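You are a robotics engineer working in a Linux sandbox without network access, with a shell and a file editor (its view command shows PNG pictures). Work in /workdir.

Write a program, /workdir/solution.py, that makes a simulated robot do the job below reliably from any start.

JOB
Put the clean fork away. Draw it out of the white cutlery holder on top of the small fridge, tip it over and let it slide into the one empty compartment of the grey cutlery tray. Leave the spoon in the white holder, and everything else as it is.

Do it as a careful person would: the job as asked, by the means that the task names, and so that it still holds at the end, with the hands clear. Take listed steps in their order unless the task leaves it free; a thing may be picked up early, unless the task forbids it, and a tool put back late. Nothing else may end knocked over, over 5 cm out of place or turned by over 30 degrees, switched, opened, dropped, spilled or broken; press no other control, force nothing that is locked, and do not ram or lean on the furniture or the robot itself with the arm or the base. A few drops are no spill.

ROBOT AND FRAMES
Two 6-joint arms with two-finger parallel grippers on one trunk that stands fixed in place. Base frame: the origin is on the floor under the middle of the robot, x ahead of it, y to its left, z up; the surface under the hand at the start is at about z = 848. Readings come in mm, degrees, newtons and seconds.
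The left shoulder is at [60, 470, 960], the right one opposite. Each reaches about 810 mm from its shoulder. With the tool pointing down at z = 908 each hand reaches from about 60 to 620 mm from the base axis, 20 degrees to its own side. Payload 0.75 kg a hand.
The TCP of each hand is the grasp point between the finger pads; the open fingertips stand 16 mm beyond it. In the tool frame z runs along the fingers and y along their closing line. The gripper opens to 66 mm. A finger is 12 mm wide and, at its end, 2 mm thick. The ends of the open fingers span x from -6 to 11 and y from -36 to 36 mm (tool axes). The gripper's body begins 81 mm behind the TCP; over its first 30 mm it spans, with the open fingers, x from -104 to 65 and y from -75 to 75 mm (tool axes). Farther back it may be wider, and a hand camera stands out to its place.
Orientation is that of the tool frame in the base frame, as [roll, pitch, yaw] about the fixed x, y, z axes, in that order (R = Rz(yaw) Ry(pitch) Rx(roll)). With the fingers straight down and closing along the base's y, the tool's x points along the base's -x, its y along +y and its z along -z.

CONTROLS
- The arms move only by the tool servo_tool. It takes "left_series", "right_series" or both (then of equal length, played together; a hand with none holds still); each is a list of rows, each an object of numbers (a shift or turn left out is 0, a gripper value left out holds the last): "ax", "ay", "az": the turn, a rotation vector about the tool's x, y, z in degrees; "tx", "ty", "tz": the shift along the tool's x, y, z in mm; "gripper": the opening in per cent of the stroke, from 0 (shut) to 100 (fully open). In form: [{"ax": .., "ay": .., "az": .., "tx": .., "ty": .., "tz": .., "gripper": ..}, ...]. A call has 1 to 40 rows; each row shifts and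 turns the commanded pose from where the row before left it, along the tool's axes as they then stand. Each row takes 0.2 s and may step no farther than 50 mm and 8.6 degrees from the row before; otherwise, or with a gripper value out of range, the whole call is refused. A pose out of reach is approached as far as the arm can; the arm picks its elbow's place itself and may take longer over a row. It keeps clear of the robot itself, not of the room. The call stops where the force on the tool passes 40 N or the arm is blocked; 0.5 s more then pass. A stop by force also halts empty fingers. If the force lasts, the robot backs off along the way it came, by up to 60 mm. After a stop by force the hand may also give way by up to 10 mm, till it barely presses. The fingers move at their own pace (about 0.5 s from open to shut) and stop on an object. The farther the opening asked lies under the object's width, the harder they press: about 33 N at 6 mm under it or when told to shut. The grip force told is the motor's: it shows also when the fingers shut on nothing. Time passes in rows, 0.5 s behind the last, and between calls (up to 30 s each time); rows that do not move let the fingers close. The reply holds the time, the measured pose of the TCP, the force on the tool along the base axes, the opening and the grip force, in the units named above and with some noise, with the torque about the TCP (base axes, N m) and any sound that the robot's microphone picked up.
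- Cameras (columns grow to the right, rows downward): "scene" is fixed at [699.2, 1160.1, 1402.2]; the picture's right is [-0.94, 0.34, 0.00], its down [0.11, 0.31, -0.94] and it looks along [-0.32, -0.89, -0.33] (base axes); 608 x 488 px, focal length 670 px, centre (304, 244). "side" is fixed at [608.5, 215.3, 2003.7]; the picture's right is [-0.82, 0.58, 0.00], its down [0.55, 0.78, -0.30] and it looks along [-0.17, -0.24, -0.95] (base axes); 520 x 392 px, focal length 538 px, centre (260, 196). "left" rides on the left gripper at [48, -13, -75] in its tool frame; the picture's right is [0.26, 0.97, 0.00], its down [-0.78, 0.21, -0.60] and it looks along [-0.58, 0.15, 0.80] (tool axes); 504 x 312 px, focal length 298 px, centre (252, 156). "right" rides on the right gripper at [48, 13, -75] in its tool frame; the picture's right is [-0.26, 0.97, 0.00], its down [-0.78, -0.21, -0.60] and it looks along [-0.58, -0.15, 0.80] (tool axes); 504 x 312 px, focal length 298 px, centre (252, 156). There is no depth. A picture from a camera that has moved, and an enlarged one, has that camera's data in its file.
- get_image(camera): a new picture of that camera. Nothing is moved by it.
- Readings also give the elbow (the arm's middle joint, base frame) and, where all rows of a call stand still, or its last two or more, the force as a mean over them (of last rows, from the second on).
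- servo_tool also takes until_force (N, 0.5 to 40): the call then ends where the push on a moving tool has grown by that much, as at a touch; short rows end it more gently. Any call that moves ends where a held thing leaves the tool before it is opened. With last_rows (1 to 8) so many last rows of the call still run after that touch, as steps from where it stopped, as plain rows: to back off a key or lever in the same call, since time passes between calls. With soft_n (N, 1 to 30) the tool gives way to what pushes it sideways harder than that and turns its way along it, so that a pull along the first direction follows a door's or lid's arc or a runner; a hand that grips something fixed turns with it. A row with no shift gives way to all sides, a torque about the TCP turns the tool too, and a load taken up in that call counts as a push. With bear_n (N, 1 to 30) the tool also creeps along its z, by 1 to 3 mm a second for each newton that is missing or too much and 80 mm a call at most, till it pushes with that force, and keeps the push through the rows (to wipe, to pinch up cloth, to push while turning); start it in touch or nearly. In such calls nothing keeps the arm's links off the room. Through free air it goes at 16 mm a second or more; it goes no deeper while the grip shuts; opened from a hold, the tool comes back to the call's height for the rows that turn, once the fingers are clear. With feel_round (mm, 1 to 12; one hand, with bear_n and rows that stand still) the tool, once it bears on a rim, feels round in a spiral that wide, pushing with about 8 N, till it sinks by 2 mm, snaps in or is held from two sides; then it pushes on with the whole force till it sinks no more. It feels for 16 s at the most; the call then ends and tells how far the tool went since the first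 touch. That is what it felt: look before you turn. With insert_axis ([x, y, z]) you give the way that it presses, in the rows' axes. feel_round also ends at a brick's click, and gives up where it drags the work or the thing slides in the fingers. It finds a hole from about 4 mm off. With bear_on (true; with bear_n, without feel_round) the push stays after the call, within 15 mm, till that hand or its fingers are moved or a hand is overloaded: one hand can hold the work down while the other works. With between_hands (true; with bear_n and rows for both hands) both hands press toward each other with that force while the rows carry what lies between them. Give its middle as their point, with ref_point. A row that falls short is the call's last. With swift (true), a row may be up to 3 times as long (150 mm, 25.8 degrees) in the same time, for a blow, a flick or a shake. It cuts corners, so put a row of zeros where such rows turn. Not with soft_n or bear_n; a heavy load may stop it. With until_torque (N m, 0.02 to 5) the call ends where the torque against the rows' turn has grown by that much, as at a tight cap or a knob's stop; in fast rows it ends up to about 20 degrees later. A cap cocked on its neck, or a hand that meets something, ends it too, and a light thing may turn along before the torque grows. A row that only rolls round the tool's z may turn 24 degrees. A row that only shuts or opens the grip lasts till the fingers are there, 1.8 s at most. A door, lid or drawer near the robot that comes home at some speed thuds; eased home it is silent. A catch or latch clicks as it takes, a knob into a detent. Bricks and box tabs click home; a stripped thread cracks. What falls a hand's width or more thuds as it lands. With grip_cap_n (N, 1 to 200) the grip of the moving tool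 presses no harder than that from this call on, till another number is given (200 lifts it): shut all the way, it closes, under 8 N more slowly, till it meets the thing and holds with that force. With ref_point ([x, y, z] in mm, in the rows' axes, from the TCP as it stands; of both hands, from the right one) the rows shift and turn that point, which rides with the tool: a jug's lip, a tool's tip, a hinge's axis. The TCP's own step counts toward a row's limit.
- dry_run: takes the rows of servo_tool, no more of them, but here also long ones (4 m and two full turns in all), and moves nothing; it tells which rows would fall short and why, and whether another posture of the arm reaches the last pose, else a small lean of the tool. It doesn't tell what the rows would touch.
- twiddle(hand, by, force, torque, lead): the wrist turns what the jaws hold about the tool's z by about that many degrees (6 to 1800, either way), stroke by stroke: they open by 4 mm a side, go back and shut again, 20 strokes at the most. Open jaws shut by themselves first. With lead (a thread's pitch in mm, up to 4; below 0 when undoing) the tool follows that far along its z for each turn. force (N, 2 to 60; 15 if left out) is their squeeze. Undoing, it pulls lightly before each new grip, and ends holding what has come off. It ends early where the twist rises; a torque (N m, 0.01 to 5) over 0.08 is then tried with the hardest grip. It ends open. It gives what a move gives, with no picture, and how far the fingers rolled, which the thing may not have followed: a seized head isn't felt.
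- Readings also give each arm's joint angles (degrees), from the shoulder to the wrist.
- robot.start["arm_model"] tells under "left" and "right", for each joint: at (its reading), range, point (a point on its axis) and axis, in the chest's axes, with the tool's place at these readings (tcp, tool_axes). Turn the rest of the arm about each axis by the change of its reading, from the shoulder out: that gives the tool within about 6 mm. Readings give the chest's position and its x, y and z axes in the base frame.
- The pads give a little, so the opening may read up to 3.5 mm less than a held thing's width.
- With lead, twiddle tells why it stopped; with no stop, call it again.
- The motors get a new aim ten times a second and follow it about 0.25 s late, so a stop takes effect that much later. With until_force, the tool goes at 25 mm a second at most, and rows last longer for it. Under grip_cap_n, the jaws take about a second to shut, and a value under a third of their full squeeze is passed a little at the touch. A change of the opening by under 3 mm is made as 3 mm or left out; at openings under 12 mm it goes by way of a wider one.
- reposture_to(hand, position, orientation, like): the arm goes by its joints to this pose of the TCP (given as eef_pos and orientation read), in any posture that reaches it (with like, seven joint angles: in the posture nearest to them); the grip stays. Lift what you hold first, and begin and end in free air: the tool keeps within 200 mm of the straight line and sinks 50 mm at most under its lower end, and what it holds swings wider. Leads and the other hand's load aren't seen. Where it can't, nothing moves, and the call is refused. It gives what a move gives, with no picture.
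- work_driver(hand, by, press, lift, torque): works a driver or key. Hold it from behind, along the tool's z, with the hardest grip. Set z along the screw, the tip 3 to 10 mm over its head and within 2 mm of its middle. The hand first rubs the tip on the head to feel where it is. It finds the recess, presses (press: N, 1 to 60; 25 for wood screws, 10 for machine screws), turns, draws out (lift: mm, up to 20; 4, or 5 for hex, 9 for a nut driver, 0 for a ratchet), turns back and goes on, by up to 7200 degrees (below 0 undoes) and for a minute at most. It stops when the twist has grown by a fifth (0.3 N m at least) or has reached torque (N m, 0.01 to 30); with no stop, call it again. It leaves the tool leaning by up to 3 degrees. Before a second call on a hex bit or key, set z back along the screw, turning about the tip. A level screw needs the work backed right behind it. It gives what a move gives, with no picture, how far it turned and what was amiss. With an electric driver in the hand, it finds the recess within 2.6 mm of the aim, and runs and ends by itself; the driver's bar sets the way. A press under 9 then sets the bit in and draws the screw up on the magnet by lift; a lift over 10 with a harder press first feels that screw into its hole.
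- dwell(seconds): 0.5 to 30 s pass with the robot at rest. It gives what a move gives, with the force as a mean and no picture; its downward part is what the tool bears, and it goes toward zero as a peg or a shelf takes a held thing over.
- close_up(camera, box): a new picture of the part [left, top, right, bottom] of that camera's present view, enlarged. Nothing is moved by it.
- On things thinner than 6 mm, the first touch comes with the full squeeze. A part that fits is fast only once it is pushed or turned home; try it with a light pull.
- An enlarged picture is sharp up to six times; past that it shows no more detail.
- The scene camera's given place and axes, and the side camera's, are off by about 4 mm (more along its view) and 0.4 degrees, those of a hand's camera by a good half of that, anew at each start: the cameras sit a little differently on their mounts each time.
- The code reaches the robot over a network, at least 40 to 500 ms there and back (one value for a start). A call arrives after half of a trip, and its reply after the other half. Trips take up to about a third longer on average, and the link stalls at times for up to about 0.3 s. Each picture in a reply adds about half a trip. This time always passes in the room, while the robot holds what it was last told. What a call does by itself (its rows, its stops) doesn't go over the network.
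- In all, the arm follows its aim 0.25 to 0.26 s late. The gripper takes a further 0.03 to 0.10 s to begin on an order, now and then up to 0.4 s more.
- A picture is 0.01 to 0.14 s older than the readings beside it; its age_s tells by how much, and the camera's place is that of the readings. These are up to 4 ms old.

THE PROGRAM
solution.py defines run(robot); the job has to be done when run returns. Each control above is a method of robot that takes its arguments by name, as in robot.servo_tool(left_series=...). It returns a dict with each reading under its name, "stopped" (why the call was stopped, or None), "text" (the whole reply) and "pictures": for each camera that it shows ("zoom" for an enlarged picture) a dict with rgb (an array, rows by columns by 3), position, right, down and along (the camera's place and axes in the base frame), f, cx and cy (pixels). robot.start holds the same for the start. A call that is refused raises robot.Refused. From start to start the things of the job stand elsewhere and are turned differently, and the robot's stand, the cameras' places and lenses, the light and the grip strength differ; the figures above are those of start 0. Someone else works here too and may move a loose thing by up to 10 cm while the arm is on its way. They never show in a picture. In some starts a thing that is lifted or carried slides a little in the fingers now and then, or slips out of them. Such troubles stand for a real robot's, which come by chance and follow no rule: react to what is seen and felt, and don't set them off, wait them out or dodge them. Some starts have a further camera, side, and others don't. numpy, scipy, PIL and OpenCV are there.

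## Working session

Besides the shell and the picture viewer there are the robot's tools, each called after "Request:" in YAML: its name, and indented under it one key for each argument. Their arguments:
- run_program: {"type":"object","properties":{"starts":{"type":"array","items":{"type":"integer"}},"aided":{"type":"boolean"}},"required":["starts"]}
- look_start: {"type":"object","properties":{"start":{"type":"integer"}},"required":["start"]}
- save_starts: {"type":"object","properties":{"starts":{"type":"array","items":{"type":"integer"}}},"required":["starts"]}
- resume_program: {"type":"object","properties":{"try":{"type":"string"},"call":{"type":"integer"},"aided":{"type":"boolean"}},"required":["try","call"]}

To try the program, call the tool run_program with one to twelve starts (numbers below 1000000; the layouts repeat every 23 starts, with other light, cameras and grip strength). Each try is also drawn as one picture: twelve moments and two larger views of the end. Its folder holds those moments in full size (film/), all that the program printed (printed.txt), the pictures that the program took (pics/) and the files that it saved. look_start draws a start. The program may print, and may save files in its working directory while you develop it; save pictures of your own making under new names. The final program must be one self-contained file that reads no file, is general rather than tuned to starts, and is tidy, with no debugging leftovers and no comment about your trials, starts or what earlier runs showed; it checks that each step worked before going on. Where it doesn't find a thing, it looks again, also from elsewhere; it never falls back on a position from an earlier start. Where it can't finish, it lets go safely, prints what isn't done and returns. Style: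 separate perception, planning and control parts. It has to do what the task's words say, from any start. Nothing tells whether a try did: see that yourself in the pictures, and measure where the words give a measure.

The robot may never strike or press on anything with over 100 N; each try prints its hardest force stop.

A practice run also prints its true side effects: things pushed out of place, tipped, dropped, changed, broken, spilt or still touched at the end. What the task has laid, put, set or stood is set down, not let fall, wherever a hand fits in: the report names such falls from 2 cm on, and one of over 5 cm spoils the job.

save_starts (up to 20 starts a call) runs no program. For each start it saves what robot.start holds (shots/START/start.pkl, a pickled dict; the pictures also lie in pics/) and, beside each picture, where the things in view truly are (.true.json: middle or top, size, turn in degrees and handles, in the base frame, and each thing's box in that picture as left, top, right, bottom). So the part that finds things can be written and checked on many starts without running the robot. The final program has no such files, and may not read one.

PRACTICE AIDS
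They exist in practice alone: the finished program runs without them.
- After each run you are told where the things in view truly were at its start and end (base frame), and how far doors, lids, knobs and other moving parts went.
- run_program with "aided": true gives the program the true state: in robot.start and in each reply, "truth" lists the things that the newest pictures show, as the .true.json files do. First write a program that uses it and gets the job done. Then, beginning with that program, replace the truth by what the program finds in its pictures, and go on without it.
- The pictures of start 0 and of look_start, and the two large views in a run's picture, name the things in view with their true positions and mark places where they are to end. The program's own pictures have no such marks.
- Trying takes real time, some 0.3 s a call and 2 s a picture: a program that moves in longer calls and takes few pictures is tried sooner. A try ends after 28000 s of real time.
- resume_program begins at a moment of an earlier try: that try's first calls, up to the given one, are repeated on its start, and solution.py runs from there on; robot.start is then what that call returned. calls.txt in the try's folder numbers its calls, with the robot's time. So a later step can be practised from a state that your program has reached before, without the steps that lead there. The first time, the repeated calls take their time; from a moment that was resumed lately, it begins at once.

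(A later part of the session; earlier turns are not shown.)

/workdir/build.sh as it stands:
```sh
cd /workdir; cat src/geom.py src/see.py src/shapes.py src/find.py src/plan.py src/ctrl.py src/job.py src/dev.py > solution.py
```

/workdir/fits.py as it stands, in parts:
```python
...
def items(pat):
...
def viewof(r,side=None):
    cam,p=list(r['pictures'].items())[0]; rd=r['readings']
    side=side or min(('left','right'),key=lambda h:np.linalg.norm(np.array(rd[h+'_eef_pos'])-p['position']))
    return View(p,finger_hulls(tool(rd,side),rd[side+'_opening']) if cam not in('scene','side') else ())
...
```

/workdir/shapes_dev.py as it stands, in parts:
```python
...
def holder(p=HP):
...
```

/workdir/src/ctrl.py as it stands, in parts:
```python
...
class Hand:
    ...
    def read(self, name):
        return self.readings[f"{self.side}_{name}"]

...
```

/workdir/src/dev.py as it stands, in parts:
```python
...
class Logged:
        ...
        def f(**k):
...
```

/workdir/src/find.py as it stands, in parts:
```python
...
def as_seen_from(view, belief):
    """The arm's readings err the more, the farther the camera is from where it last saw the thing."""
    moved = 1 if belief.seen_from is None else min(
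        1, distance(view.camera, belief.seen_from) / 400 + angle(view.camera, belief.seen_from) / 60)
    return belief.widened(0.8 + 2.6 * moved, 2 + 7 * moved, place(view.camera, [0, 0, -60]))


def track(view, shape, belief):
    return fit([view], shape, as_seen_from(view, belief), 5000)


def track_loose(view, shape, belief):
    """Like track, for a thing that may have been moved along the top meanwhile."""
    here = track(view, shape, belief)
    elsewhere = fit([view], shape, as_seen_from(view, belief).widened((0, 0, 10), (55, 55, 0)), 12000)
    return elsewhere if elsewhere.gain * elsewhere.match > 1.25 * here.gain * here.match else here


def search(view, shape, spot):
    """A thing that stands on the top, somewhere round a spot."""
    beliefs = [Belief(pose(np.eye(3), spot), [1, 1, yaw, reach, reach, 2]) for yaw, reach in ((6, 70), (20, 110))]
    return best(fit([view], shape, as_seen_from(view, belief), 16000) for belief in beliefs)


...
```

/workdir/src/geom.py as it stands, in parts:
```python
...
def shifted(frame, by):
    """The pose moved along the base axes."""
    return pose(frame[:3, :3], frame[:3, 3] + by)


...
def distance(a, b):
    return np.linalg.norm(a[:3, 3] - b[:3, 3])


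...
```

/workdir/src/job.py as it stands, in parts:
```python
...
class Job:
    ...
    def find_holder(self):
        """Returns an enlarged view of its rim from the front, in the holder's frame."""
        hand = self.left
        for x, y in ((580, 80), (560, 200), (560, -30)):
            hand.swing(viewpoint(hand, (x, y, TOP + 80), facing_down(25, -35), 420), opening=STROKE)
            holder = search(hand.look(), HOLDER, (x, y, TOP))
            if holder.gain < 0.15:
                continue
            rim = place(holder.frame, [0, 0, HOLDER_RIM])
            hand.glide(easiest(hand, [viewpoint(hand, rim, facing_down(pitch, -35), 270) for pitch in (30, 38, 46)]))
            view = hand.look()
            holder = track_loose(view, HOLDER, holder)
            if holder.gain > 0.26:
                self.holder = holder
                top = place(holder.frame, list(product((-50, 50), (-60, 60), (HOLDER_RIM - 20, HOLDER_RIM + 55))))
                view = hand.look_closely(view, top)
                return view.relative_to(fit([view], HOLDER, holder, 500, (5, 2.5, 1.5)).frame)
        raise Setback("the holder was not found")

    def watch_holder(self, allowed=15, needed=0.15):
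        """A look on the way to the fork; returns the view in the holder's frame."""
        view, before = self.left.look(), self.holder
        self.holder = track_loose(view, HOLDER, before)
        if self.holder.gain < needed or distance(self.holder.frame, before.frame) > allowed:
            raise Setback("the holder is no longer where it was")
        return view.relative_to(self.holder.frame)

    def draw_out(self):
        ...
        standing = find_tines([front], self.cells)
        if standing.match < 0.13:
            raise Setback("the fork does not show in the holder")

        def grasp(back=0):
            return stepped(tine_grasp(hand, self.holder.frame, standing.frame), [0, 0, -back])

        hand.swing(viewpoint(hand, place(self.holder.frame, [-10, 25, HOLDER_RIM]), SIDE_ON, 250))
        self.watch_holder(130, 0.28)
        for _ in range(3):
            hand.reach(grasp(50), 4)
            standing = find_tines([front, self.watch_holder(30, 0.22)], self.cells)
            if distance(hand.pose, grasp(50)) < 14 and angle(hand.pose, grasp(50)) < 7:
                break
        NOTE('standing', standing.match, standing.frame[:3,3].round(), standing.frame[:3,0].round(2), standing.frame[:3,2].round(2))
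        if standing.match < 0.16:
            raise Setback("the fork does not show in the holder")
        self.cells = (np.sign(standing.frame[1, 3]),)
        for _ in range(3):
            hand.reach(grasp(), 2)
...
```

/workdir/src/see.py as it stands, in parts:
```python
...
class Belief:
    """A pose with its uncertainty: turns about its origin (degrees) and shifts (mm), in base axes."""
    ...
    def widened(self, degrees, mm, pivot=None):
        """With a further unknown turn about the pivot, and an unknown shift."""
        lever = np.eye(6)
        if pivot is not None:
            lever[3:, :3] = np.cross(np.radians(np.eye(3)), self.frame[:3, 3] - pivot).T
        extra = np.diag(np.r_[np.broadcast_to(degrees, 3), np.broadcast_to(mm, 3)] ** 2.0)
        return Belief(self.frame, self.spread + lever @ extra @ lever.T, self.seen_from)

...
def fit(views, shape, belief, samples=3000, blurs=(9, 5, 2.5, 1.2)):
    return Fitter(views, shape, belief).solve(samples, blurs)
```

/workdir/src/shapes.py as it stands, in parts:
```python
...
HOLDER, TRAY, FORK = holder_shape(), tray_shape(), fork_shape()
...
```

```bash
cd /workdir; python3 - <<'E'
s=open('src/find.py').read()
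a=s.index("def track_loose"); b=s.index("def search")
s=s[:a]+'''def track_loose(view, shape, belief, margin=1.25):
    """Like track, for a thing that may have been moved along the top: a place that fits clearly better wins."""
    here = track(view, shape, belief)
    elsewhere = fit([view], shape, as_seen_from(view, belief).widened((0, 0, 10), (55, 55, 0)), 12000)
    return elsewhere if elsewhere.gain * elsewhere.match > margin * here.gain * here.match else here


'''+s[b:]
open('src/find.py','w').write(s)
s=open('src/job.py').read()
s=s.replace("if holder.gain > 0.26:","if holder.gain > 0.19:")
s=s.replace("self.holder = track_loose(view, HOLDER, before)\n","self.holder = track_loose(view, HOLDER, before, margin=1.7)     # from the side, the tray's walls look alike\n")
s=s.replace("self.watch_holder(130, 0.28)","self.watch_holder(50, 0.23)").replace("self.watch_holder(30, 0.22)","self.watch_holder(30, 0.2)")
open('src/job.py','w').write(s)
E
cat > t44.py <<'E'
from fits import *
import collections
o=collections.defaultdict(list); rnd=np.random.default_rng(0); res=[]
for pat in('014*','015*','018*','020*','021*','022*','026*'):
    k=0
    for d,tag,r,fits in items(pat):
        t=[f for f in fits if f['shape']=='HOLDER']
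        if tag.startswith('find_holder'): k=0
        if t and tag.startswith('watch_holder'):
            k+=1; o[min(k,3)].append((np.linalg.norm(t[0]['frame'][:3,3]-t[0]['prior'][:3,3]),t[0]['gain']))
            if k==1 and pat in('014*','026*'):
                # the holder has been moved since the front view
                a=rnd.uniform(0,7); off=rnd.uniform(30,100)*np.array([np.cos(a),np.sin(a),0]); pr=Belief(shifted(prev.frame,off),prev.spread,prev.seen_from)
                b=track_loose(viewof(r,'left'),HOLDER,pr,1.7); flagged=b.gain<.23 or distance(b.frame,pr.frame)>50; e=distance(b.frame,t[0]['frame'])
                res.append('flag' if flagged else 'ok' if e<12 else 'WRONG(%d off %s g%.2f)'%(e,off[:2].round(),b.gain))
        if t and 'zoom' not in r['pictures']: prev=Belief(t[0]['frame'],t[0]['post'],t[0]['cameras'][-1])
for k,v in o.items(): print(k,len(v),np.percentile(v,[0,50,95,100],axis=0).T.round(2).tolist())
print(res)
E
python3 t44.py
```

```text
1 57 [[6.24, 27.86, 39.17, 42.03], [0.3, 0.4, 0.42, 0.43]]
2 57 [[1.97, 7.2, 17.7, 23.12], [0.25, 0.33, 0.38, 0.4]]
3 91 [[0.11, 2.01, 4.35, 5.37], [0.21, 0.26, 0.32, 0.36]]
['flag', 'ok', 'flag', 'WRONG(94 off [-36. -72.] g0.33)', 'flag', 'ok', 'ok', 'ok', 'flag', 'flag', 'flag', 'flag', 'WRONG(16 off [-22. -52.] g0.36)', 'flag', 'flag', 'ok', 'flag', 'flag', 'flag', 'flag', 'WRONG(87 off [-34. -40.] g0.26)', 'WRONG(88 off [-28. -46.] g0.25)', 'flag']
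```

```bash
cd /workdir && ls && grep -n "watch_holder" src/*.py && cat final.py && cat src/job.py
```

```text
aik.py
build.sh
crop.py
ds.py
fake.py
final.py
fits.py
kin.py
lib.py
mont.py
old
pics
runs
scn
shapes_dev.py
shots
showlog.py
solution.py
src
start0
summ.py
t1.py
t10.py
t11.py
t12.py
t13.py
t14.py
t15.py
t16.py
t17.py
t18.py
t19.py
t2.py
t20.py
t21.py
t22.py
t23.py
t24.py
t3.py
t30.py
t31.py
t32.py
t33.py
t34.py
t35.py
t36.py
t37.py
t38.py
t39.py
t4.py
t40.py
t41.py
t42.py
t43.py
t44.py
t5.py
t6.py
t7.py
t8.py
t9.py
v
src/job.py:57:    def watch_holder(self, allowed=15, needed=0.15):
src/job.py:76:        self.watch_holder(50, 0.23)
src/job.py:79:            standing = find_tines([front, self.watch_holder(30, 0.2)], self.cells)
src/job.py:88:            self.watch_holder()
import re
def part(n): return ''.join(l for l in open(f'/workdir/src/{n}.py') if not l.lstrip().startswith('NOTE(')).strip('\n')+'\n'
def head(t): return '\n\n# '+'-'*110+'\n# '+t+'\n# '+'-'*110+'\n\n'
doc='''"""Moves the fork from the cutlery holder into the empty compartment of the cutlery tray.

The left hand pinches the tines, which are all that stands out of the holder, and draws the fork
out. The right hand takes it by the handle, tips it over and lowers it into the compartment.
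Things are found by fitting their edges to the pictures of the hand cameras, anew from close by
before each grasp, as the arms' readings are not exact. Lengths are in mm, angles in degrees.
"""
'''
g=part('geom'); i=g.index('EX, EY, UP')
out=doc+g[:i].rstrip('\n')+'\n'+head('Geometry')+g[i:]
out+=head('Perception: fitting edge models to pictures')+part('see')+head('Perception: the shapes of the things')+part('shapes')
out+=head('Perception: finding the things')+part('find')+head('Planning')+part('plan')+head('Control: one hand')+part('ctrl')+head('Control: the job')+part('job')
open('/workdir/solution.py','w').write(out)
RETRIES = 4


class Job:
    """The steps of the job, and what is known of the things."""

    def __init__(self, robot):
        readings = dict(robot.start)
        self.left, self.right = (Hand(robot, side, readings) for side in ("left", "right"))
        self.holder = self.tray = self.goal = None
        self.cells = (1, -1)        # the holder's cells in which the fork may stand
        self.way_out = None         # the left hand's aims, from the grasp to above the holder

    def find_tray(self):
        hand = self.right
        for y in (-200, -80, -320):
            spot = (580, y, TOP)
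            hand.swing(viewpoint(hand, spot, facing_down(15, 15), 500))
            tray = search(hand.look(), TRAY, spot)
            if tray.match > 0.3:
                self.tray = tray
                return
        raise Setback("the tray was not found")

    def choose_compartment(self):
        hand = self.right
        for offset in (-45, -110, 30):
            hand.glide(viewpoint(hand, place(self.tray.frame, [32, offset, 20]), facing_down(8, 15), 520, 0.15))
            view = hand.look()
            self.tray = track_loose(view, TRAY, self.tray)
            marks, shown = np.transpose([clutter(view, stepped(self.tray.frame, middle)) for middle in COMPARTMENTS])
            NOTE('clutter', marks.round(2), shown.round(2))
            if self.tray.match > 0.35 and shown[np.argmin(marks)] > 0.9 and marks.min() < 0.13:
                self.goal = COMPARTMENTS[np.argmin(marks)]
                return
        raise Setback("no empty compartment was found")

    def find_holder(self):
        """Returns an enlarged view of its rim from the front, in the holder's frame."""
        hand = self.left
        for x, y in ((580, 80), (560, 200), (560, -30)):
            hand.swing(viewpoint(hand, (x, y, TOP + 80), facing_down(25, -35), 420), opening=STROKE)
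            holder = search(hand.look(), HOLDER, (x, y, TOP))
            if holder.gain < 0.15:
                continue
            rim = place(holder.frame, [0, 0, HOLDER_RIM])
            hand.glide(easiest(hand, [viewpoint(hand, rim, facing_down(pitch, -35), 270) for pitch in (30, 38, 46)]))
            view = hand.look()
            holder = track_loose(view, HOLDER, holder)
            if holder.gain > 0.19:
                self.holder = holder
                top = place(holder.frame, list(product((-50, 50), (-60, 60), (HOLDER_RIM - 20, HOLDER_RIM + 55))))
                view = hand.look_closely(view, top)
                return view.relative_to(fit([view], HOLDER, holder, 500, (5, 2.5, 1.5)).frame)
        raise Setback("the holder was not found")

    def watch_holder(self, allowed=15, needed=0.15):
        """A look on the way to the fork; returns the view in the holder's frame."""
        view, before = self.left.look(), self.holder
        self.holder = track_loose(view, HOLDER, before, margin=1.7)     # from the side, the tray's walls look alike
        if self.holder.gain < needed or distance(self.holder.frame, before.frame) > allowed:
            raise Setback("the holder is no longer where it was")
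        return view.relative_to(self.holder.frame)

    def draw_out(self):
        hand = self.left
        front = self.find_holder()
        standing = find_tines([front], self.cells)
        if standing.match < 0.13:
            raise Setback("the fork does not show in the holder")

        def grasp(back=0):
            return stepped(tine_grasp(hand, self.holder.frame, standing.frame), [0, 0, -back])

        hand.swing(viewpoint(hand, place(self.holder.frame, [-10, 25, HOLDER_RIM]), SIDE_ON, 250))
        self.watch_holder(50, 0.23)
        for _ in range(3):
            hand.reach(grasp(50), 4)
            standing = find_tines([front, self.watch_holder(30, 0.2)], self.cells)
            if distance(hand.pose, grasp(50)) < 14 and angle(hand.pose, grasp(50)) < 7:
                break
        NOTE('standing', standing.match, standing.frame[:3,3].round(), standing.frame[:3,0].round(2), standing.frame[:3,2].round(2))
        if standing.match < 0.16:
            raise Setback("the fork does not show in the holder")
        self.cells = (np.sign(standing.frame[1, 3]),)
        for _ in range(3):
            hand.reach(grasp(), 2)
            self.watch_holder()
            if distance(hand.pose, grasp()) < 3:
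                break
        fork, tool = self.holder.frame @ standing.frame, hand.pose
        hand.grip(0)
        NOTE('opening', hand.read("opening"), hand.read("grip_force"))
        if not 1.2 < hand.read("opening") < 5:
            raise Setback("the fingers did not shut on the tines")
        held = pinched(tool, fork, TINE_GRIP)
        loosened, clear = drawing_path(hand, tool, held, place(self.holder.frame, [0, 25 * self.cells[0], 0]))
        self.way_out = [hand.aim, hand.leading(loosened), clear]
        hand.glide(*self.way_out[1:], step=12)
        hand.held = held
        if self.tines_slipped():
            raise Setback("the fork has slipped in the fingers")

    def tines_slipped(self):
        """The tines thin out to their tips, so the fingers close further as the fork slides down."""
        return self.left.read("opening") < 1.2

    def stand_back(self):
        """Lowers the fork into its cell again; less far if it hangs lower or may have fallen back in."""
        grasp, loosened, clear = self.way_out
        self.left.glide(clear, loosened, shifted(grasp, (42 if self.tines_slipped() else 3) * UP), step=12)
        self.left.let_go()

    def find_handle(self):
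        """The right hand looks at the fork that hangs from the left one."""
        giver, taker = self.left, self.right
        expected = Belief(giver.pose @ giver.held, np.ones(6)).widened((14, 4, 4), 10, giver.pose[:3, 3])
        for yaw, dip, reach in ((25, 15, 210), (10, 15, 220), (25, 25, 240)):
            rotation = turn(-yaw * UP) @ turn(-dip * EX) @ axes(EY, -EX)
            taker.swing(viewpoint(taker, place(expected.frame, fork_point(-15)), rotation, reach, -0.05))
            view = taker.look()
            fork = fit([view], STEM, as_seen_from(view, expected), 16000)
            NOTE('handle', yaw, fork.match)
            if fork.match > 0.25:
                return fork
            expected = expected.widened((14, 3, 3), 5, giver.pose[:3, 3])
        raise Setback("the fork does not show in the left hand")

    def hand_over(self):
        giver, taker = self.left, self.right
        giver.glide(MEETING)
        giver.settle(MEETING, 5, 2)
        fork = self.find_handle()
        for offset, tolerance in (((20, 35, -70), 6), ((0, 15, -35), 3), *[((0, 0, 0), 2)] * 3):
            taker.reach(stepped(handle_grasp(fork.frame), offset), tolerance)
            fork = track(taker.look(), STEM, fork)
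            if fork.match < 0.15:
                raise Setback("the handle went out of sight")
            if distance(taker.pose, handle_grasp(fork.frame)) < 3:
                break
        held = pinched(taker.pose, fork.frame, HANDLE_GRIP)
        taker.grip(0)
        found = find_in_hand(taker.look(), taker.pose, held)
        NOTE('taken', found.match, place(found.frame, fork_point(HANDLE_GRIP)).round(), taker.read("opening"))
        if found.match < 0.15 or np.linalg.norm(place(found.frame, fork_point(HANDLE_GRIP)) - 4 * UP) > 10:
            raise Setback("the fingers did not shut on the handle")
        giver.held, taker.held = None, held
        giver.grip(45)
        giver.nudge(stepped(giver.pose, [0, 0, -70]))
        giver.glide(shifted(giver.aim, [-60, 150, 20]), step=35, opening=STROKE)
        self.watch_handle()
        taker.glide(shifted(taker.aim, -50 * EY))

    def watch_handle(self):
        """Follows the fork if it slides in the fingers; returns the view."""
        hand = self.right
        view = hand.look()
        found = find_in_hand(view, hand.pose, hand.held)
        NOTE('inhand', found.match, found.frame[:3, 3].round(), found.frame[:3, 0].round(2), hand.read("opening"))
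        if found.match > 0.2:
            hand.held = pinched(np.eye(4), found.frame, HANDLE_GRIP)
        return view

    def watch_tray(self, view):
        tray = track_loose(view, TRAY, self.tray)
        if tray.match < 0.25:
            raise Setback("the tray is no longer in sight")
        before, self.tray = self.tray, tray
        if distance(tray.frame, before.frame) > 45:
            raise Setback("the tray has been moved")

    def laying(self, back=0, above=0):
        """The right hand's pose on its way into the compartment."""
        hand, tray = self.right, self.tray.frame
        return shifted(laying_pose(hand, hand.held, tray, self.goal), above * UP - back * tray[:3, 0])

    def lay_down(self):
        hand = self.right
        hand.swing(self.laying(150, 195), step=25)
        self.watch_tray(self.watch_handle())
        hand.glide(self.laying(90, 105))
        self.watch_tray(self.watch_handle())
        hand.reach(self.laying(25, 55), 3)
        self.watch_handle()
        hand.reach(self.laying(), 2.5, step=8)
        hand.let_go()
        hand.rise()

    def fork_is_put_away(self):
        hand = self.right
        hand.glide(viewpoint(hand, place(self.tray.frame, self.goal), facing_down(15, 15), 330, -0.1), opening=STROKE)
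        view = hand.look()
        self.watch_tray(view)
        floor = stepped(self.tray.frame, self.goal)
        view = hand.look_closely(view, place(floor, ring(*COMPARTMENT_HALF, 5, 0)[0]))
        fork = find_lying(view.within(bare_floor(view, floor)), floor, 20, [0])
        ends = place(inverse(floor) @ fork.frame, [-FORK_HALF * EX, FORK_HALF * EX])
        NOTE('lying', fork.match, fork.gain, ends.round().tolist(), *clutter(view, floor))
        return fork.gain > 0.12 and np.all(np.abs(ends[:, :2]) < COMPARTMENT_HALF + 3)

    def advance(self):
        """Carries on from wherever the fork now is."""
        if self.left.held is None:
            self.find_tray()
        if self.goal is None:
            self.choose_compartment()
        if self.left.held is None and self.right.held is None:
            if self.way_out:
                if self.fork_is_put_away():
                    return
                self.right.retire()
            self.draw_out()
        if self.right.held is None:
            self.hand_over()
        self.lay_down()
        if not self.fork_is_put_away():
            raise Setback("the fork does not show in the compartment")

    def clear_hands(self):
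        """An empty hand goes aside; a hand that has a sure hold of the fork keeps it."""
        if self.right.held is None:
            self.right.retire()
        elif self.right.pose[2, 3] < TOP + 120:
            self.right.rise()
        if self.left.held is not None and self.tines_slipped():
            self.stand_back()
        if self.left.held is None:
            self.left.retire()

    def put_fork_aside(self):
        """The left hand stands it back in the holder; the right one lowers it where the tray last was."""
        if self.left.held is not None:
            self.stand_back()
        if self.right.held is not None:
            self.right.swing(self.laying(150, 195))
            self.right.glide(self.laying(25, 55))
            self.right.glide(self.laying(), until_force=20)


def run(robot):
    def worked(*steps):
        try:
            for step in steps:
                step()
        except (Setback, robot.Refused) as setback:
            print("Setback:", setback)
            return False
        return True

    job = Job(robot)
    if worked(job.advance) or any(worked(job.clear_hands, job.advance) for _ in range(RETRIES)):
        print("The fork lies in the compartment that was empty.")
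        return
    for step in (job.clear_hands, job.put_fork_aside, job.right.retire, job.left.retire):
        worked(step)
    print("Not done: the fork has not been seen lying in the tray's empty compartment.")
```

```bash
cd /workdir && sed -i 's/self.watch_holder(50, 0.23)/self.watch_holder(65, 0.23)/; s/self.watch_holder(30, 0.2)/self.watch_holder(35, 0.2)/' src/job.py && python3 final.py && python3 -c "import solution" && awk 'length>120' solution.py && grep -c NOTE solution.py; wc -l solution.py; diff solution.py old/final_a.py; cat solution.py | sed -n 1,420p
```

```text
0
973 solution.py
455,456c455,456
< def track_loose(view, shape, belief, margin=1.25):
<     """Like track, for a thing that may have been moved along the top: a place that fits clearly better wins."""
---
> def track_loose(view, shape, belief):
>     """Like track, for a thing that may have been moved along the top meanwhile."""
459c459
<     return elsewhere if elsewhere.gain * elsewhere.match > margin * here.gain * here.match else here
---
>     return elsewhere if elsewhere.gain * elsewhere.match > 1.25 * here.gain * here.match else here
588c588
<     for roll, short in product((12, 18, 24), (-4, 6, 16)):
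---
>     for roll, short in product((12, 18, 24), (0, 12, 24)):
773c773
<             if holder.gain > 0.19:
---
>             if holder.gain > 0.26:
783c783
<         self.holder = track_loose(view, HOLDER, before, margin=1.7)     # from the side, the tray's walls look alike
---
>         self.holder = track_loose(view, HOLDER, before)
799c799
<         self.watch_holder(65, 0.23)
---
>         self.watch_holder(130, 0.28)
802c802
<             standing = find_tines([front, self.watch_holder(35, 0.2)], self.cells)
---
>             standing = find_tines([front, self.watch_holder(30, 0.22)], self.cells)
"""Moves the fork from the cutlery holder into the empty compartment of the cutlery tray.

The left hand pinches the tines, which are all that stands out of the holder, and draws the fork
out. The right hand takes it by the handle, tips it over and lowers it into the compartment.
Things are found by fitting their edges to the pictures of the hand cameras, anew from close by
before each grasp, as the arms' readings are not exact. Lengths are in mm, angles in degrees.
"""
from copy import copy
from itertools import product

import cv2
import numpy as np
from scipy.ndimage import median_filter
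from scipy.spatial.transform import Rotation


# --------------------------------------------------------------------------------------------------------------
# Geometry
# --------------------------------------------------------------------------------------------------------------

EX, EY, UP = np.eye(3)
inverse = np.linalg.inv


def unit(v):
    v = np.asarray(v, float)
    return v / np.linalg.norm(v, axis=-1, keepdims=True)


def turn(degrees):
    """Rotation matrices for rotation vectors given in degrees."""
    return Rotation.from_rotvec(np.radians(degrees)).as_matrix()


def turn_between(a, b):
    """Rotation vector (degrees, in a's own axes) that takes pose a to pose b."""
    return np.degrees(Rotation.from_matrix(a[:3, :3].T @ b[:3, :3]).as_rotvec())


def pose(rotation, position):
    rotation, position = np.asarray(rotation, float), np.asarray(position, float)
    out = np.zeros(np.broadcast_shapes(rotation.shape[:-2], position.shape[:-1]) + (4, 4))
    out[..., :3, :3], out[..., :3, 3], out[..., 3, 3] = rotation, position, 1
    return out


def axes(z, y):
    """Rotation with the given z axis and a y axis as near to the given one as it can be."""
    z = unit(z)
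    y = unit(np.asarray(y, float) - z * np.dot(y, z))
    return np.column_stack([np.cross(y, z), y, z])


def place(frame, points):
    return np.asarray(points, float) @ frame[:3, :3].T + frame[:3, 3]


def shifted(frame, by):
    """The pose moved along the base axes."""
    return pose(frame[:3, :3], frame[:3, 3] + by)


def stepped(frame, by):
    """The pose moved along its own axes."""
    return pose(frame[:3, :3], place(frame, by))


def distance(a, b):
    return np.linalg.norm(a[:3, 3] - b[:3, 3])


def angle(a, b):
    return np.linalg.norm(turn_between(a, b))


class Arm:
    """Kinematics of one arm, from the robot's own description of it."""

    def __init__(self, start, side):
        model = start["arm_model"][side]
        chest = pose(np.transpose(start["chest axes"]), start["chest position"])
        self.used = [i for i, (low, high) in enumerate(model["range"]) if high > low]
        self.rest = np.array(model["at"])[self.used]
        self.limits = np.array(model["range"])[self.used]
        self.points = place(chest, model["point"])[self.used]
        self.spins = unit(np.array(model["axis"])[self.used] @ chest[:3, :3].T)
        x, y, z = model["tool_axes"]
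        self.tool = chest @ pose(axes(z, y), model["tcp"])

    def forward(self, joints):
        """Tool pose and Jacobian (turns weighted by a lever of 200 mm)."""
        frame, spins, points = np.eye(4), [], []
        for spin, point, rotation in zip(self.spins, self.points,
                                         turn(self.spins * (joints - self.rest)[:, None])):
            spins.append(frame[:3, :3] @ spin)
            points.append(place(frame, point))
            frame = frame @ pose(rotation, point - rotation @ point)
        frame = frame @ self.tool
        return frame, np.vstack([np.cross(spins, frame[:3, 3] - points).T, 200 * np.transpose(spins)])

    def joints_for(self, goal, joints):
        """Joint angles for a tool pose, next to the given ones; None where it is out of reach."""
        for _ in range(60):
            frame, jacobian = self.forward(joints)
            miss = np.r_[goal[:3, 3] - frame[:3, 3],
                         200 * frame[:3, :3] @ np.radians(turn_between(frame, goal))]
            if np.linalg.norm(miss) < 0.1:
                return joints
            step = np.degrees(jacobian.T @ np.linalg.solve(jacobian @ jacobian.T + 25 * np.eye(6), miss))
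            joints = np.clip(joints + step * min(1, 15 / np.abs(step).max()), *self.limits.T)
        return None

    def strain(self, goal):
        """0 for an easy pose; grows towards a stretched elbow, a straight wrist or a joint's end."""
        joints = self.joints_for(goal, self.rest)
        if joints is None:
            return np.inf
        room = np.minimum(joints - self.limits[:, 0], self.limits[:, 1] - joints).min()
        return max(0, 52 - joints[2]) + max(0, 30 - joints[4]) + max(0, 12 - room)


# --------------------------------------------------------------------------------------------------------------
# Perception: fitting edge models to pictures
# --------------------------------------------------------------------------------------------------------------

BINS = 12               # edge directions told apart
WORTH = 60              # a whole outline counts as this many independent measurements


def camera_pose(picture):
    return pose(axes(picture["along"], picture["down"]), picture["position"])


class View:
    """A picture with its camera, and how much each pixel looks like an edge in each direction."""

    def __init__(self, picture, blockers=()):
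        self.camera = camera_pose(picture)
        self.f, self.centre = picture["f"], np.array([picture["cx"], picture["cy"]]) - 0.5
        self.rgb = np.asarray(picture["rgb"], np.float32)
        self.grey = cv2.cvtColor(self.rgb, cv2.COLOR_RGB2GRAY)
        self.free = np.ones_like(self.grey)
        for corners in blockers:
            self.free[self.cover(corners)] = 0
        self.edges = self._edges()
        self._evidence = {}

    def project(self, points):
        local = (points - self.camera[:3, 3]) @ self.camera[:3, :3]
        return self.centre + self.f * local[..., :2] / np.maximum(local[..., 2:], 1)

    def relative_to(self, frame):
        """The same view, with its camera given in a thing's own frame."""
        view = copy(self)
        view.camera = inverse(frame) @ self.camera
        return view

    def within(self, mask):
        """The same view, blind outside a mask."""
        view = copy(self)
        view.free, view.edges, view._evidence = self.free * mask, [edges * mask for edges in self.edges], {}
        return view

    def cover(self, corners):
        """Mask of the pixels inside the outline of some points."""
        outline = cv2.convexHull(self.project(corners).astype(np.int32))
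        return cv2.fillConvexPoly(np.zeros(self.grey.shape, np.uint8), outline, 1) > 0

    def shows(self, points):
        """Share of the points that lie in the picture and clear of the fingers."""
        return cv2.remap(self.free, self.project(points)[None].astype(np.float32), None, cv2.INTER_NEAREST).mean()

    def _edges(self):
        smooth = cv2.GaussianBlur(np.sqrt(self.grey + 20), (0, 0), 0.8)
        gx, gy = cv2.Sobel(smooth, -1, 1, 0), cv2.Sobel(smooth, -1, 0, 1)
        size = np.hypot(gx, gy) + 1e-6
        v, u = np.indices(size.shape, np.float32)
        ahead, behind = (cv2.remap(size, u + s * gx / size, v + s * gy / size, cv2.INTER_LINEAR)
                         for s in (1, -1))
        grain = max(np.median(size[(self.free > 0) & (self.grey < 250)]), 0.1)
        strength = np.clip((size / grain - 2) / 3, 0, 1) * (size >= ahead) * (size > behind) * self.free
        strength *= size / np.maximum(np.abs(gx), np.abs(gy)).clip(1e-6)
        direction = np.arctan2(gy, gx)
        return [strength * np.exp(8 * (np.cos(2 * (direction - np.pi * k / BINS)) - 1)) for k in range(BINS)]

    def evidence(self, blur):
        """Per direction: nearness to an edge (0 to 1), and what chance alone gives there."""
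        if blur not in self._evidence:
            layers = []
            for edges in self.edges:
                near = np.tanh(1.2 * 2.5 * blur * cv2.GaussianBlur(edges, (0, 0), blur))
                reach = 2 * int(2 * blur + 10) + 1
                layers.append(np.dstack([near, cv2.blur(near, (reach, reach)), self.free]))
            self._evidence[blur] = np.vstack(layers).astype(np.float32)
        return self._evidence[blur]

    def sample(self, blur, pixels, normals):
        height, width = self.grey.shape
        u, v = pixels[..., 0], pixels[..., 1]
        layer = np.round(np.arctan2(normals[..., 1], normals[..., 0]) * BINS / np.pi) % BINS
        v = np.where((v > 0) & (v < height - 1), v + height * layer, -9)
        return cv2.remap(self.evidence(blur), u.astype(np.float32), v.astype(np.float32), cv2.INTER_LINEAR)


class Shape:
    """Edges of a thing as points, each with its direction and the two faces that meet there.

    A sharp edge shows when either face is turned to the eye, a rounded one when just one is.
    """

    def __init__(self, parts):
        self.parts = parts
        self.points, self.tangents, self.face_a, self.face_b, self.rounded, self.weights = (
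            np.concatenate(column).astype(np.float32) for column in zip(*parts))

    def where(self, keep):
        return Shape([[column[keep(part[0])] for column in part] for part in self.parts])

    def shown(self, eyes):
        """Weight of each point as seen from each eye (given in the shape's own frame)."""
        a, b = (eyes @ faces.T > np.sum(faces * self.points, 1) for faces in (self.face_a, self.face_b))
        return np.where(self.rounded > 0, a ^ b, a | b) * self.weights


def edge(corners, face_a, face_b=None, spacing=6, rounded=False, weight=1.0):
    """Points along a polyline, as a part of a Shape. Faces are given once or per corner."""
    corners = np.asarray(corners, float)
    run = np.r_[0, np.cumsum(np.linalg.norm(np.diff(corners, axis=0), axis=1))]
    count = max(1, round(run[-1] / spacing))
    at = (np.arange(count) + 0.5) * run[-1] / count

    def along(values, offset=0.0):
        values = np.broadcast_to(values, corners.shape)
        return np.column_stack([np.interp(at + offset, run, column) for column in values.T])

    return (along(corners), unit(along(corners, 0.5) - along(corners, -0.5)), along(face_a),
            along(face_a if face_b is None else face_b), np.full(count, rounded), np.full(count, weight))


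def ring(half_x, half_y, radius, z):
    """Corners and outward normals of a rounded rectangle."""
    corners, normals = [], []
    for quarter, (sx, sy) in enumerate(((1, 1), (-1, 1), (-1, -1), (1, -1))):
        for arc in np.radians(90 * quarter + np.linspace(0, 90, 4)):
            normals.append([np.cos(arc), np.sin(arc), 0])
            corners.append([sx * (half_x - radius), sy * (half_y - radius), z] + radius * np.array(normals[-1]))
    return np.array(corners + corners[:1]), np.array(normals + normals[:1])


class Belief:
    """A pose with its uncertainty: turns about its origin (degrees) and shifts (mm), in base axes."""

    def __init__(self, frame, spread, seen_from=None, match=0.0, gain=0.0):
        spread = np.asarray(spread, float)
        self.frame, self.seen_from = frame, seen_from
        self.match, self.gain = match, gain     # edge evidence of the part in view, and of the whole
        self.spread = np.diag(spread ** 2) if spread.ndim == 1 else spread

    def widened(self, degrees, mm, pivot=None):
        """With a further unknown turn about the pivot, and an unknown shift."""
        lever = np.eye(6)
        if pivot is not None:
            lever[3:, :3] = np.cross(np.radians(np.eye(3)), self.frame[:3, 3] - pivot).T
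        extra = np.diag(np.r_[np.broadcast_to(degrees, 3), np.broadcast_to(mm, 3)] ** 2.0)
        return Belief(self.frame, self.spread + lever @ extra @ lever.T, self.seen_from)

    def poses(self, offsets):
        return pose(turn(offsets[:, :3]) @ self.frame[:3, :3], self.frame[:3, 3] + offsets[:, 3:])


class Fitter:
    """Finds the pose near a belief at which a shape's edges lie best on those of some views."""

    def __init__(self, views, shape, belief):
        self.views, self.shape, self.belief = views, shape, belief
        self.stiffness = inverse(belief.spread)

    def _outline(self, view, offsets, every=1):
        relative = (inverse(view.camera) @ self.belief.poses(offsets)).astype(np.float32)
        weights = self.shape.shown(inverse(relative)[:, :3, 3])
        weights /= weights.sum(1, keepdims=True) + 1e-6
        used = np.flatnonzero(weights.any(0))[::every]
        into_camera = relative[:, :3, :3].transpose(0, 2, 1)
        levers = self.shape.points[used] @ into_camera
        points = levers + relative[:, None, :3, 3]
        planes = np.cross(points, self.shape.tangents[used] @ into_camera)
        planes /= np.linalg.norm(planes[..., :2], axis=-1, keepdims=True) + 1e-6
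        scale = view.f / np.maximum(points[..., 2:], 20)
        pixels = view.centre.astype(np.float32) + scale * points[..., :2]
        return pixels, planes, scale, levers, every * weights[:, used] * (points[..., 2] > 20)

    def _rate(self, offsets, blur, every=1):
        gain = shown = 0
        for view in self.views:
            pixels, planes, _, _, weights = self._outline(view, offsets, every)
            near, chance, free = np.moveaxis(view.sample(blur, pixels, planes), -1, 0)
            gain = gain + np.sum(weights * free * (near - chance), 1)
            shown = shown + np.sum(weights * free, 1)
        rate = WORTH * gain - 0.5 * np.sum(offsets @ self.stiffness * offsets, 1)
        return rate, gain / np.maximum(shown, 0.2), gain / len(self.views)

    def _improve(self, offsets, blur):
        sureness, pull = 0, -offsets @ self.stiffness
        for view in self.views:
            pixels, planes, scale, levers, weights = self._outline(view, offsets)
            behind, near, ahead = (view.sample(blur, pixels + side * blur * planes[..., :2], planes)[..., 0]
                                   for side in (-0.5, 0, 0.5))
            to_base = view.camera[:3, :3].T
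            slopes = scale * np.concatenate([np.radians(np.cross(levers, planes)) @ to_base, planes @ to_base], -1)
            weighted = (WORTH * weights[..., None] * slopes).transpose(0, 2, 1)
            sureness = sureness + weighted @ (slopes * near[..., None]) / blur ** 2
            pull = pull + (weighted @ (ahead - behind)[..., None])[..., 0] / blur
        return offsets + 1.3 * np.linalg.solve(sureness + self.stiffness, pull[..., None])[..., 0], sureness

    def solve(self, samples, blurs):
        random = np.random.default_rng(0)
        offsets = 1.2 * random.multivariate_normal(np.zeros(6), self.belief.spread, samples)
        rates = np.concatenate([self._rate(batch, blurs[0], 2)[0]
                                for batch in np.array_split(offsets, samples // 1000 + 1)])
        keep = 40 + samples // 50
        for blur in blurs:
            offsets = offsets[np.argsort(-rates)[:keep]]
            for _ in range(4):
                offsets, sureness = self._improve(offsets, blur)
            rates = self._rate(offsets, blur)[0]
            keep = max(30, keep // 2)
        for _ in range(3):
            best = np.argmax(rates)
            shake = inverse(sureness[best] / 100 + self.stiffness)
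            offsets = np.vstack([offsets[best], random.multivariate_normal(offsets[best], shake, 50)])
            for _ in range(6):
                offsets, sureness = self._improve(offsets, blurs[-1])
            rates, matches, gains = self._rate(offsets, blurs[-1])
        best = np.argmax(rates)
        return Belief(self.belief.poses(offsets)[best], inverse(sureness[best] / 6 + self.stiffness),
                      self.views[-1].camera, matches[best], gains[best])


def fit(views, shape, belief, samples=3000, blurs=(9, 5, 2.5, 1.2)):
    return Fitter(views, shape, belief).solve(samples, blurs)


# --------------------------------------------------------------------------------------------------------------
# Perception: the shapes of the things
# --------------------------------------------------------------------------------------------------------------

# Own frames. Holder and tray: origin under the middle, z up, y along the longer side.
# Fork: origin in the middle, x towards the tines, z out of the hollow side.
HOLDER_HALF, HOLDER_RIM = np.array([32, 47.5]), 134
TRAY_HALF, TRAY_RIM, TRAY_FLOOR = np.array([178.8, 198.3]), 40, 4
CROSS_WALL, LONG_WALLS = -104.5, (-95.2, 0, 95.2)
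COMPARTMENTS, COMPARTMENT_HALF = [np.array([32, y, TRAY_FLOOR]) for y in (-142, -48, 48, 142)], np.array([136, 46])
FORK_HALF, TINE_ROOT = 86, 41
FORK_BEND = ((-86, -60, -35, -10, 5, 22, 38, 48, 60, 72, 86),
             (-4.3, -2.7, -1, 4.7, 5.6, 1.8, -4.8, -5, -3.5, -1.2, 3))
FORK_HALF_WIDTH = ((-86, -84, -80, -70, -55, -30, -10, 7, 22, 26, 32, 36, 41),
                   (2.5, 5, 7.2, 8, 7.6, 6.2, 4.6, 2.9, 3.7, 5.2, 10, 12, 12.5))


def holder_shape():
    rim, out = ring(*HOLDER_HALF, 7.5, HOLDER_RIM)
    foot = rim * [1, 1, 0]
    parts = [edge(rim, UP, out, 5), edge(rim - 1.7 * out, UP, spacing=5),
             edge(foot + 12.5 * UP, out, spacing=10, weight=0.8), edge(foot + 7 * UP, out, spacing=10, weight=0.8),
             edge([[-29, 0, 130], [29, 0, 130]], UP, spacing=5, weight=2)]
    for top, normal in zip(rim[:-1], out):
        fan = [turn([0, 0, side]) @ normal for side in (-15, 15)]
        fan = [face if face[:2] @ np.sign(top[:2]) > 0.99 else normal for face in fan]
        parts.append(edge([top, top - 122 * UP], *fan, spacing=15, rounded=True, weight=1.2))
    for x in (-32, 32):
        for y in (-24, 24):
            for z in range(29, 118, 22):
                parts.append(edge([[x, y - 10, z], [x, y + 10, z]], np.sign(x) * EX - 0.1 * UP, spacing=7))
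    return Shape(parts)


def tray_shape():
    lip, out = ring(*TRAY_HALF, 16.5, TRAY_RIM - 2)
    parts = [edge(lip, UP, out, 16), edge(lip - 5.5 * out + 2 * UP, UP, spacing=16, weight=0.7),
             edge(lip * [1, 1, 0] - 8 * out, out - 0.2 * UP, spacing=24, weight=0.6)]
    walls = [([[CROSS_WALL, -188, 0], [CROSS_WALL, 188, 0]], EX)]
    walls += [([[CROSS_WALL, y, 0], [168, y, 0]], EY) for y in LONG_WALLS]
    for line, normal in walls:
        parts.append(edge(line + 35 * UP, UP, spacing=12, weight=1.5))
        parts += [edge(line + side + 3 * UP, side, spacing=24, weight=0.5) for side in (normal, -normal)]
    return Shape(parts)


def fork_point(x):
    return np.array([x, 0, np.interp(x, *FORK_BEND)])


def fork_pose(middle, along, face):
    across = np.cross(face, along)
    return pose(axes(np.cross(along, across), across), middle)


def fork_piece(x):
    """Pose of a short piece of the fork: x along the metal, z off its face."""
    return fork_pose(fork_point(x), fork_point(x + 6) - fork_point(x - 6), UP)


def fork_shape():
    def blade(stations, middles, half_widths, spacing, weight):
        x = np.union1d(stations, [s for s in FORK_BEND[0] if stations[0] < s < stations[-1]])
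        y, width, z = np.interp(x, stations, middles), np.interp(x, stations, half_widths), np.interp(x, *FORK_BEND)
        face = unit(UP - np.gradient(z, x)[:, None] * EX)
        return [edge(np.column_stack([x, y + side * width, z]) + flip * face,
                     unit(side * EY - np.gradient(width, x)[:, None] * EX), flip * face, spacing, True, weight)
                for side in (-1, 1) for flip in (-1, 1)]

    stations, widths = FORK_HALF_WIDTH
    end, root = fork_point(-FORK_HALF), fork_point(TINE_ROOT)
    parts = blade(stations, np.zeros(len(stations)), widths, 3, 1)
    parts.append(edge([end - 2.5 * EY, end + 2.5 * EY], UP, -UP, 1.7, weight=2.5))
    for y in (-7, 0, 7):
        parts.append(edge([root + (y - 1) * EY, root + (y + 1) * EY], UP, -UP))
    for y in (-10.5, -3.5, 3.5, 10.5):
        parts += blade((TINE_ROOT, FORK_HALF), (y, 0.93 * y), (1.9, 0.65), 4.5, 0.7)
    return Shape(parts)
```

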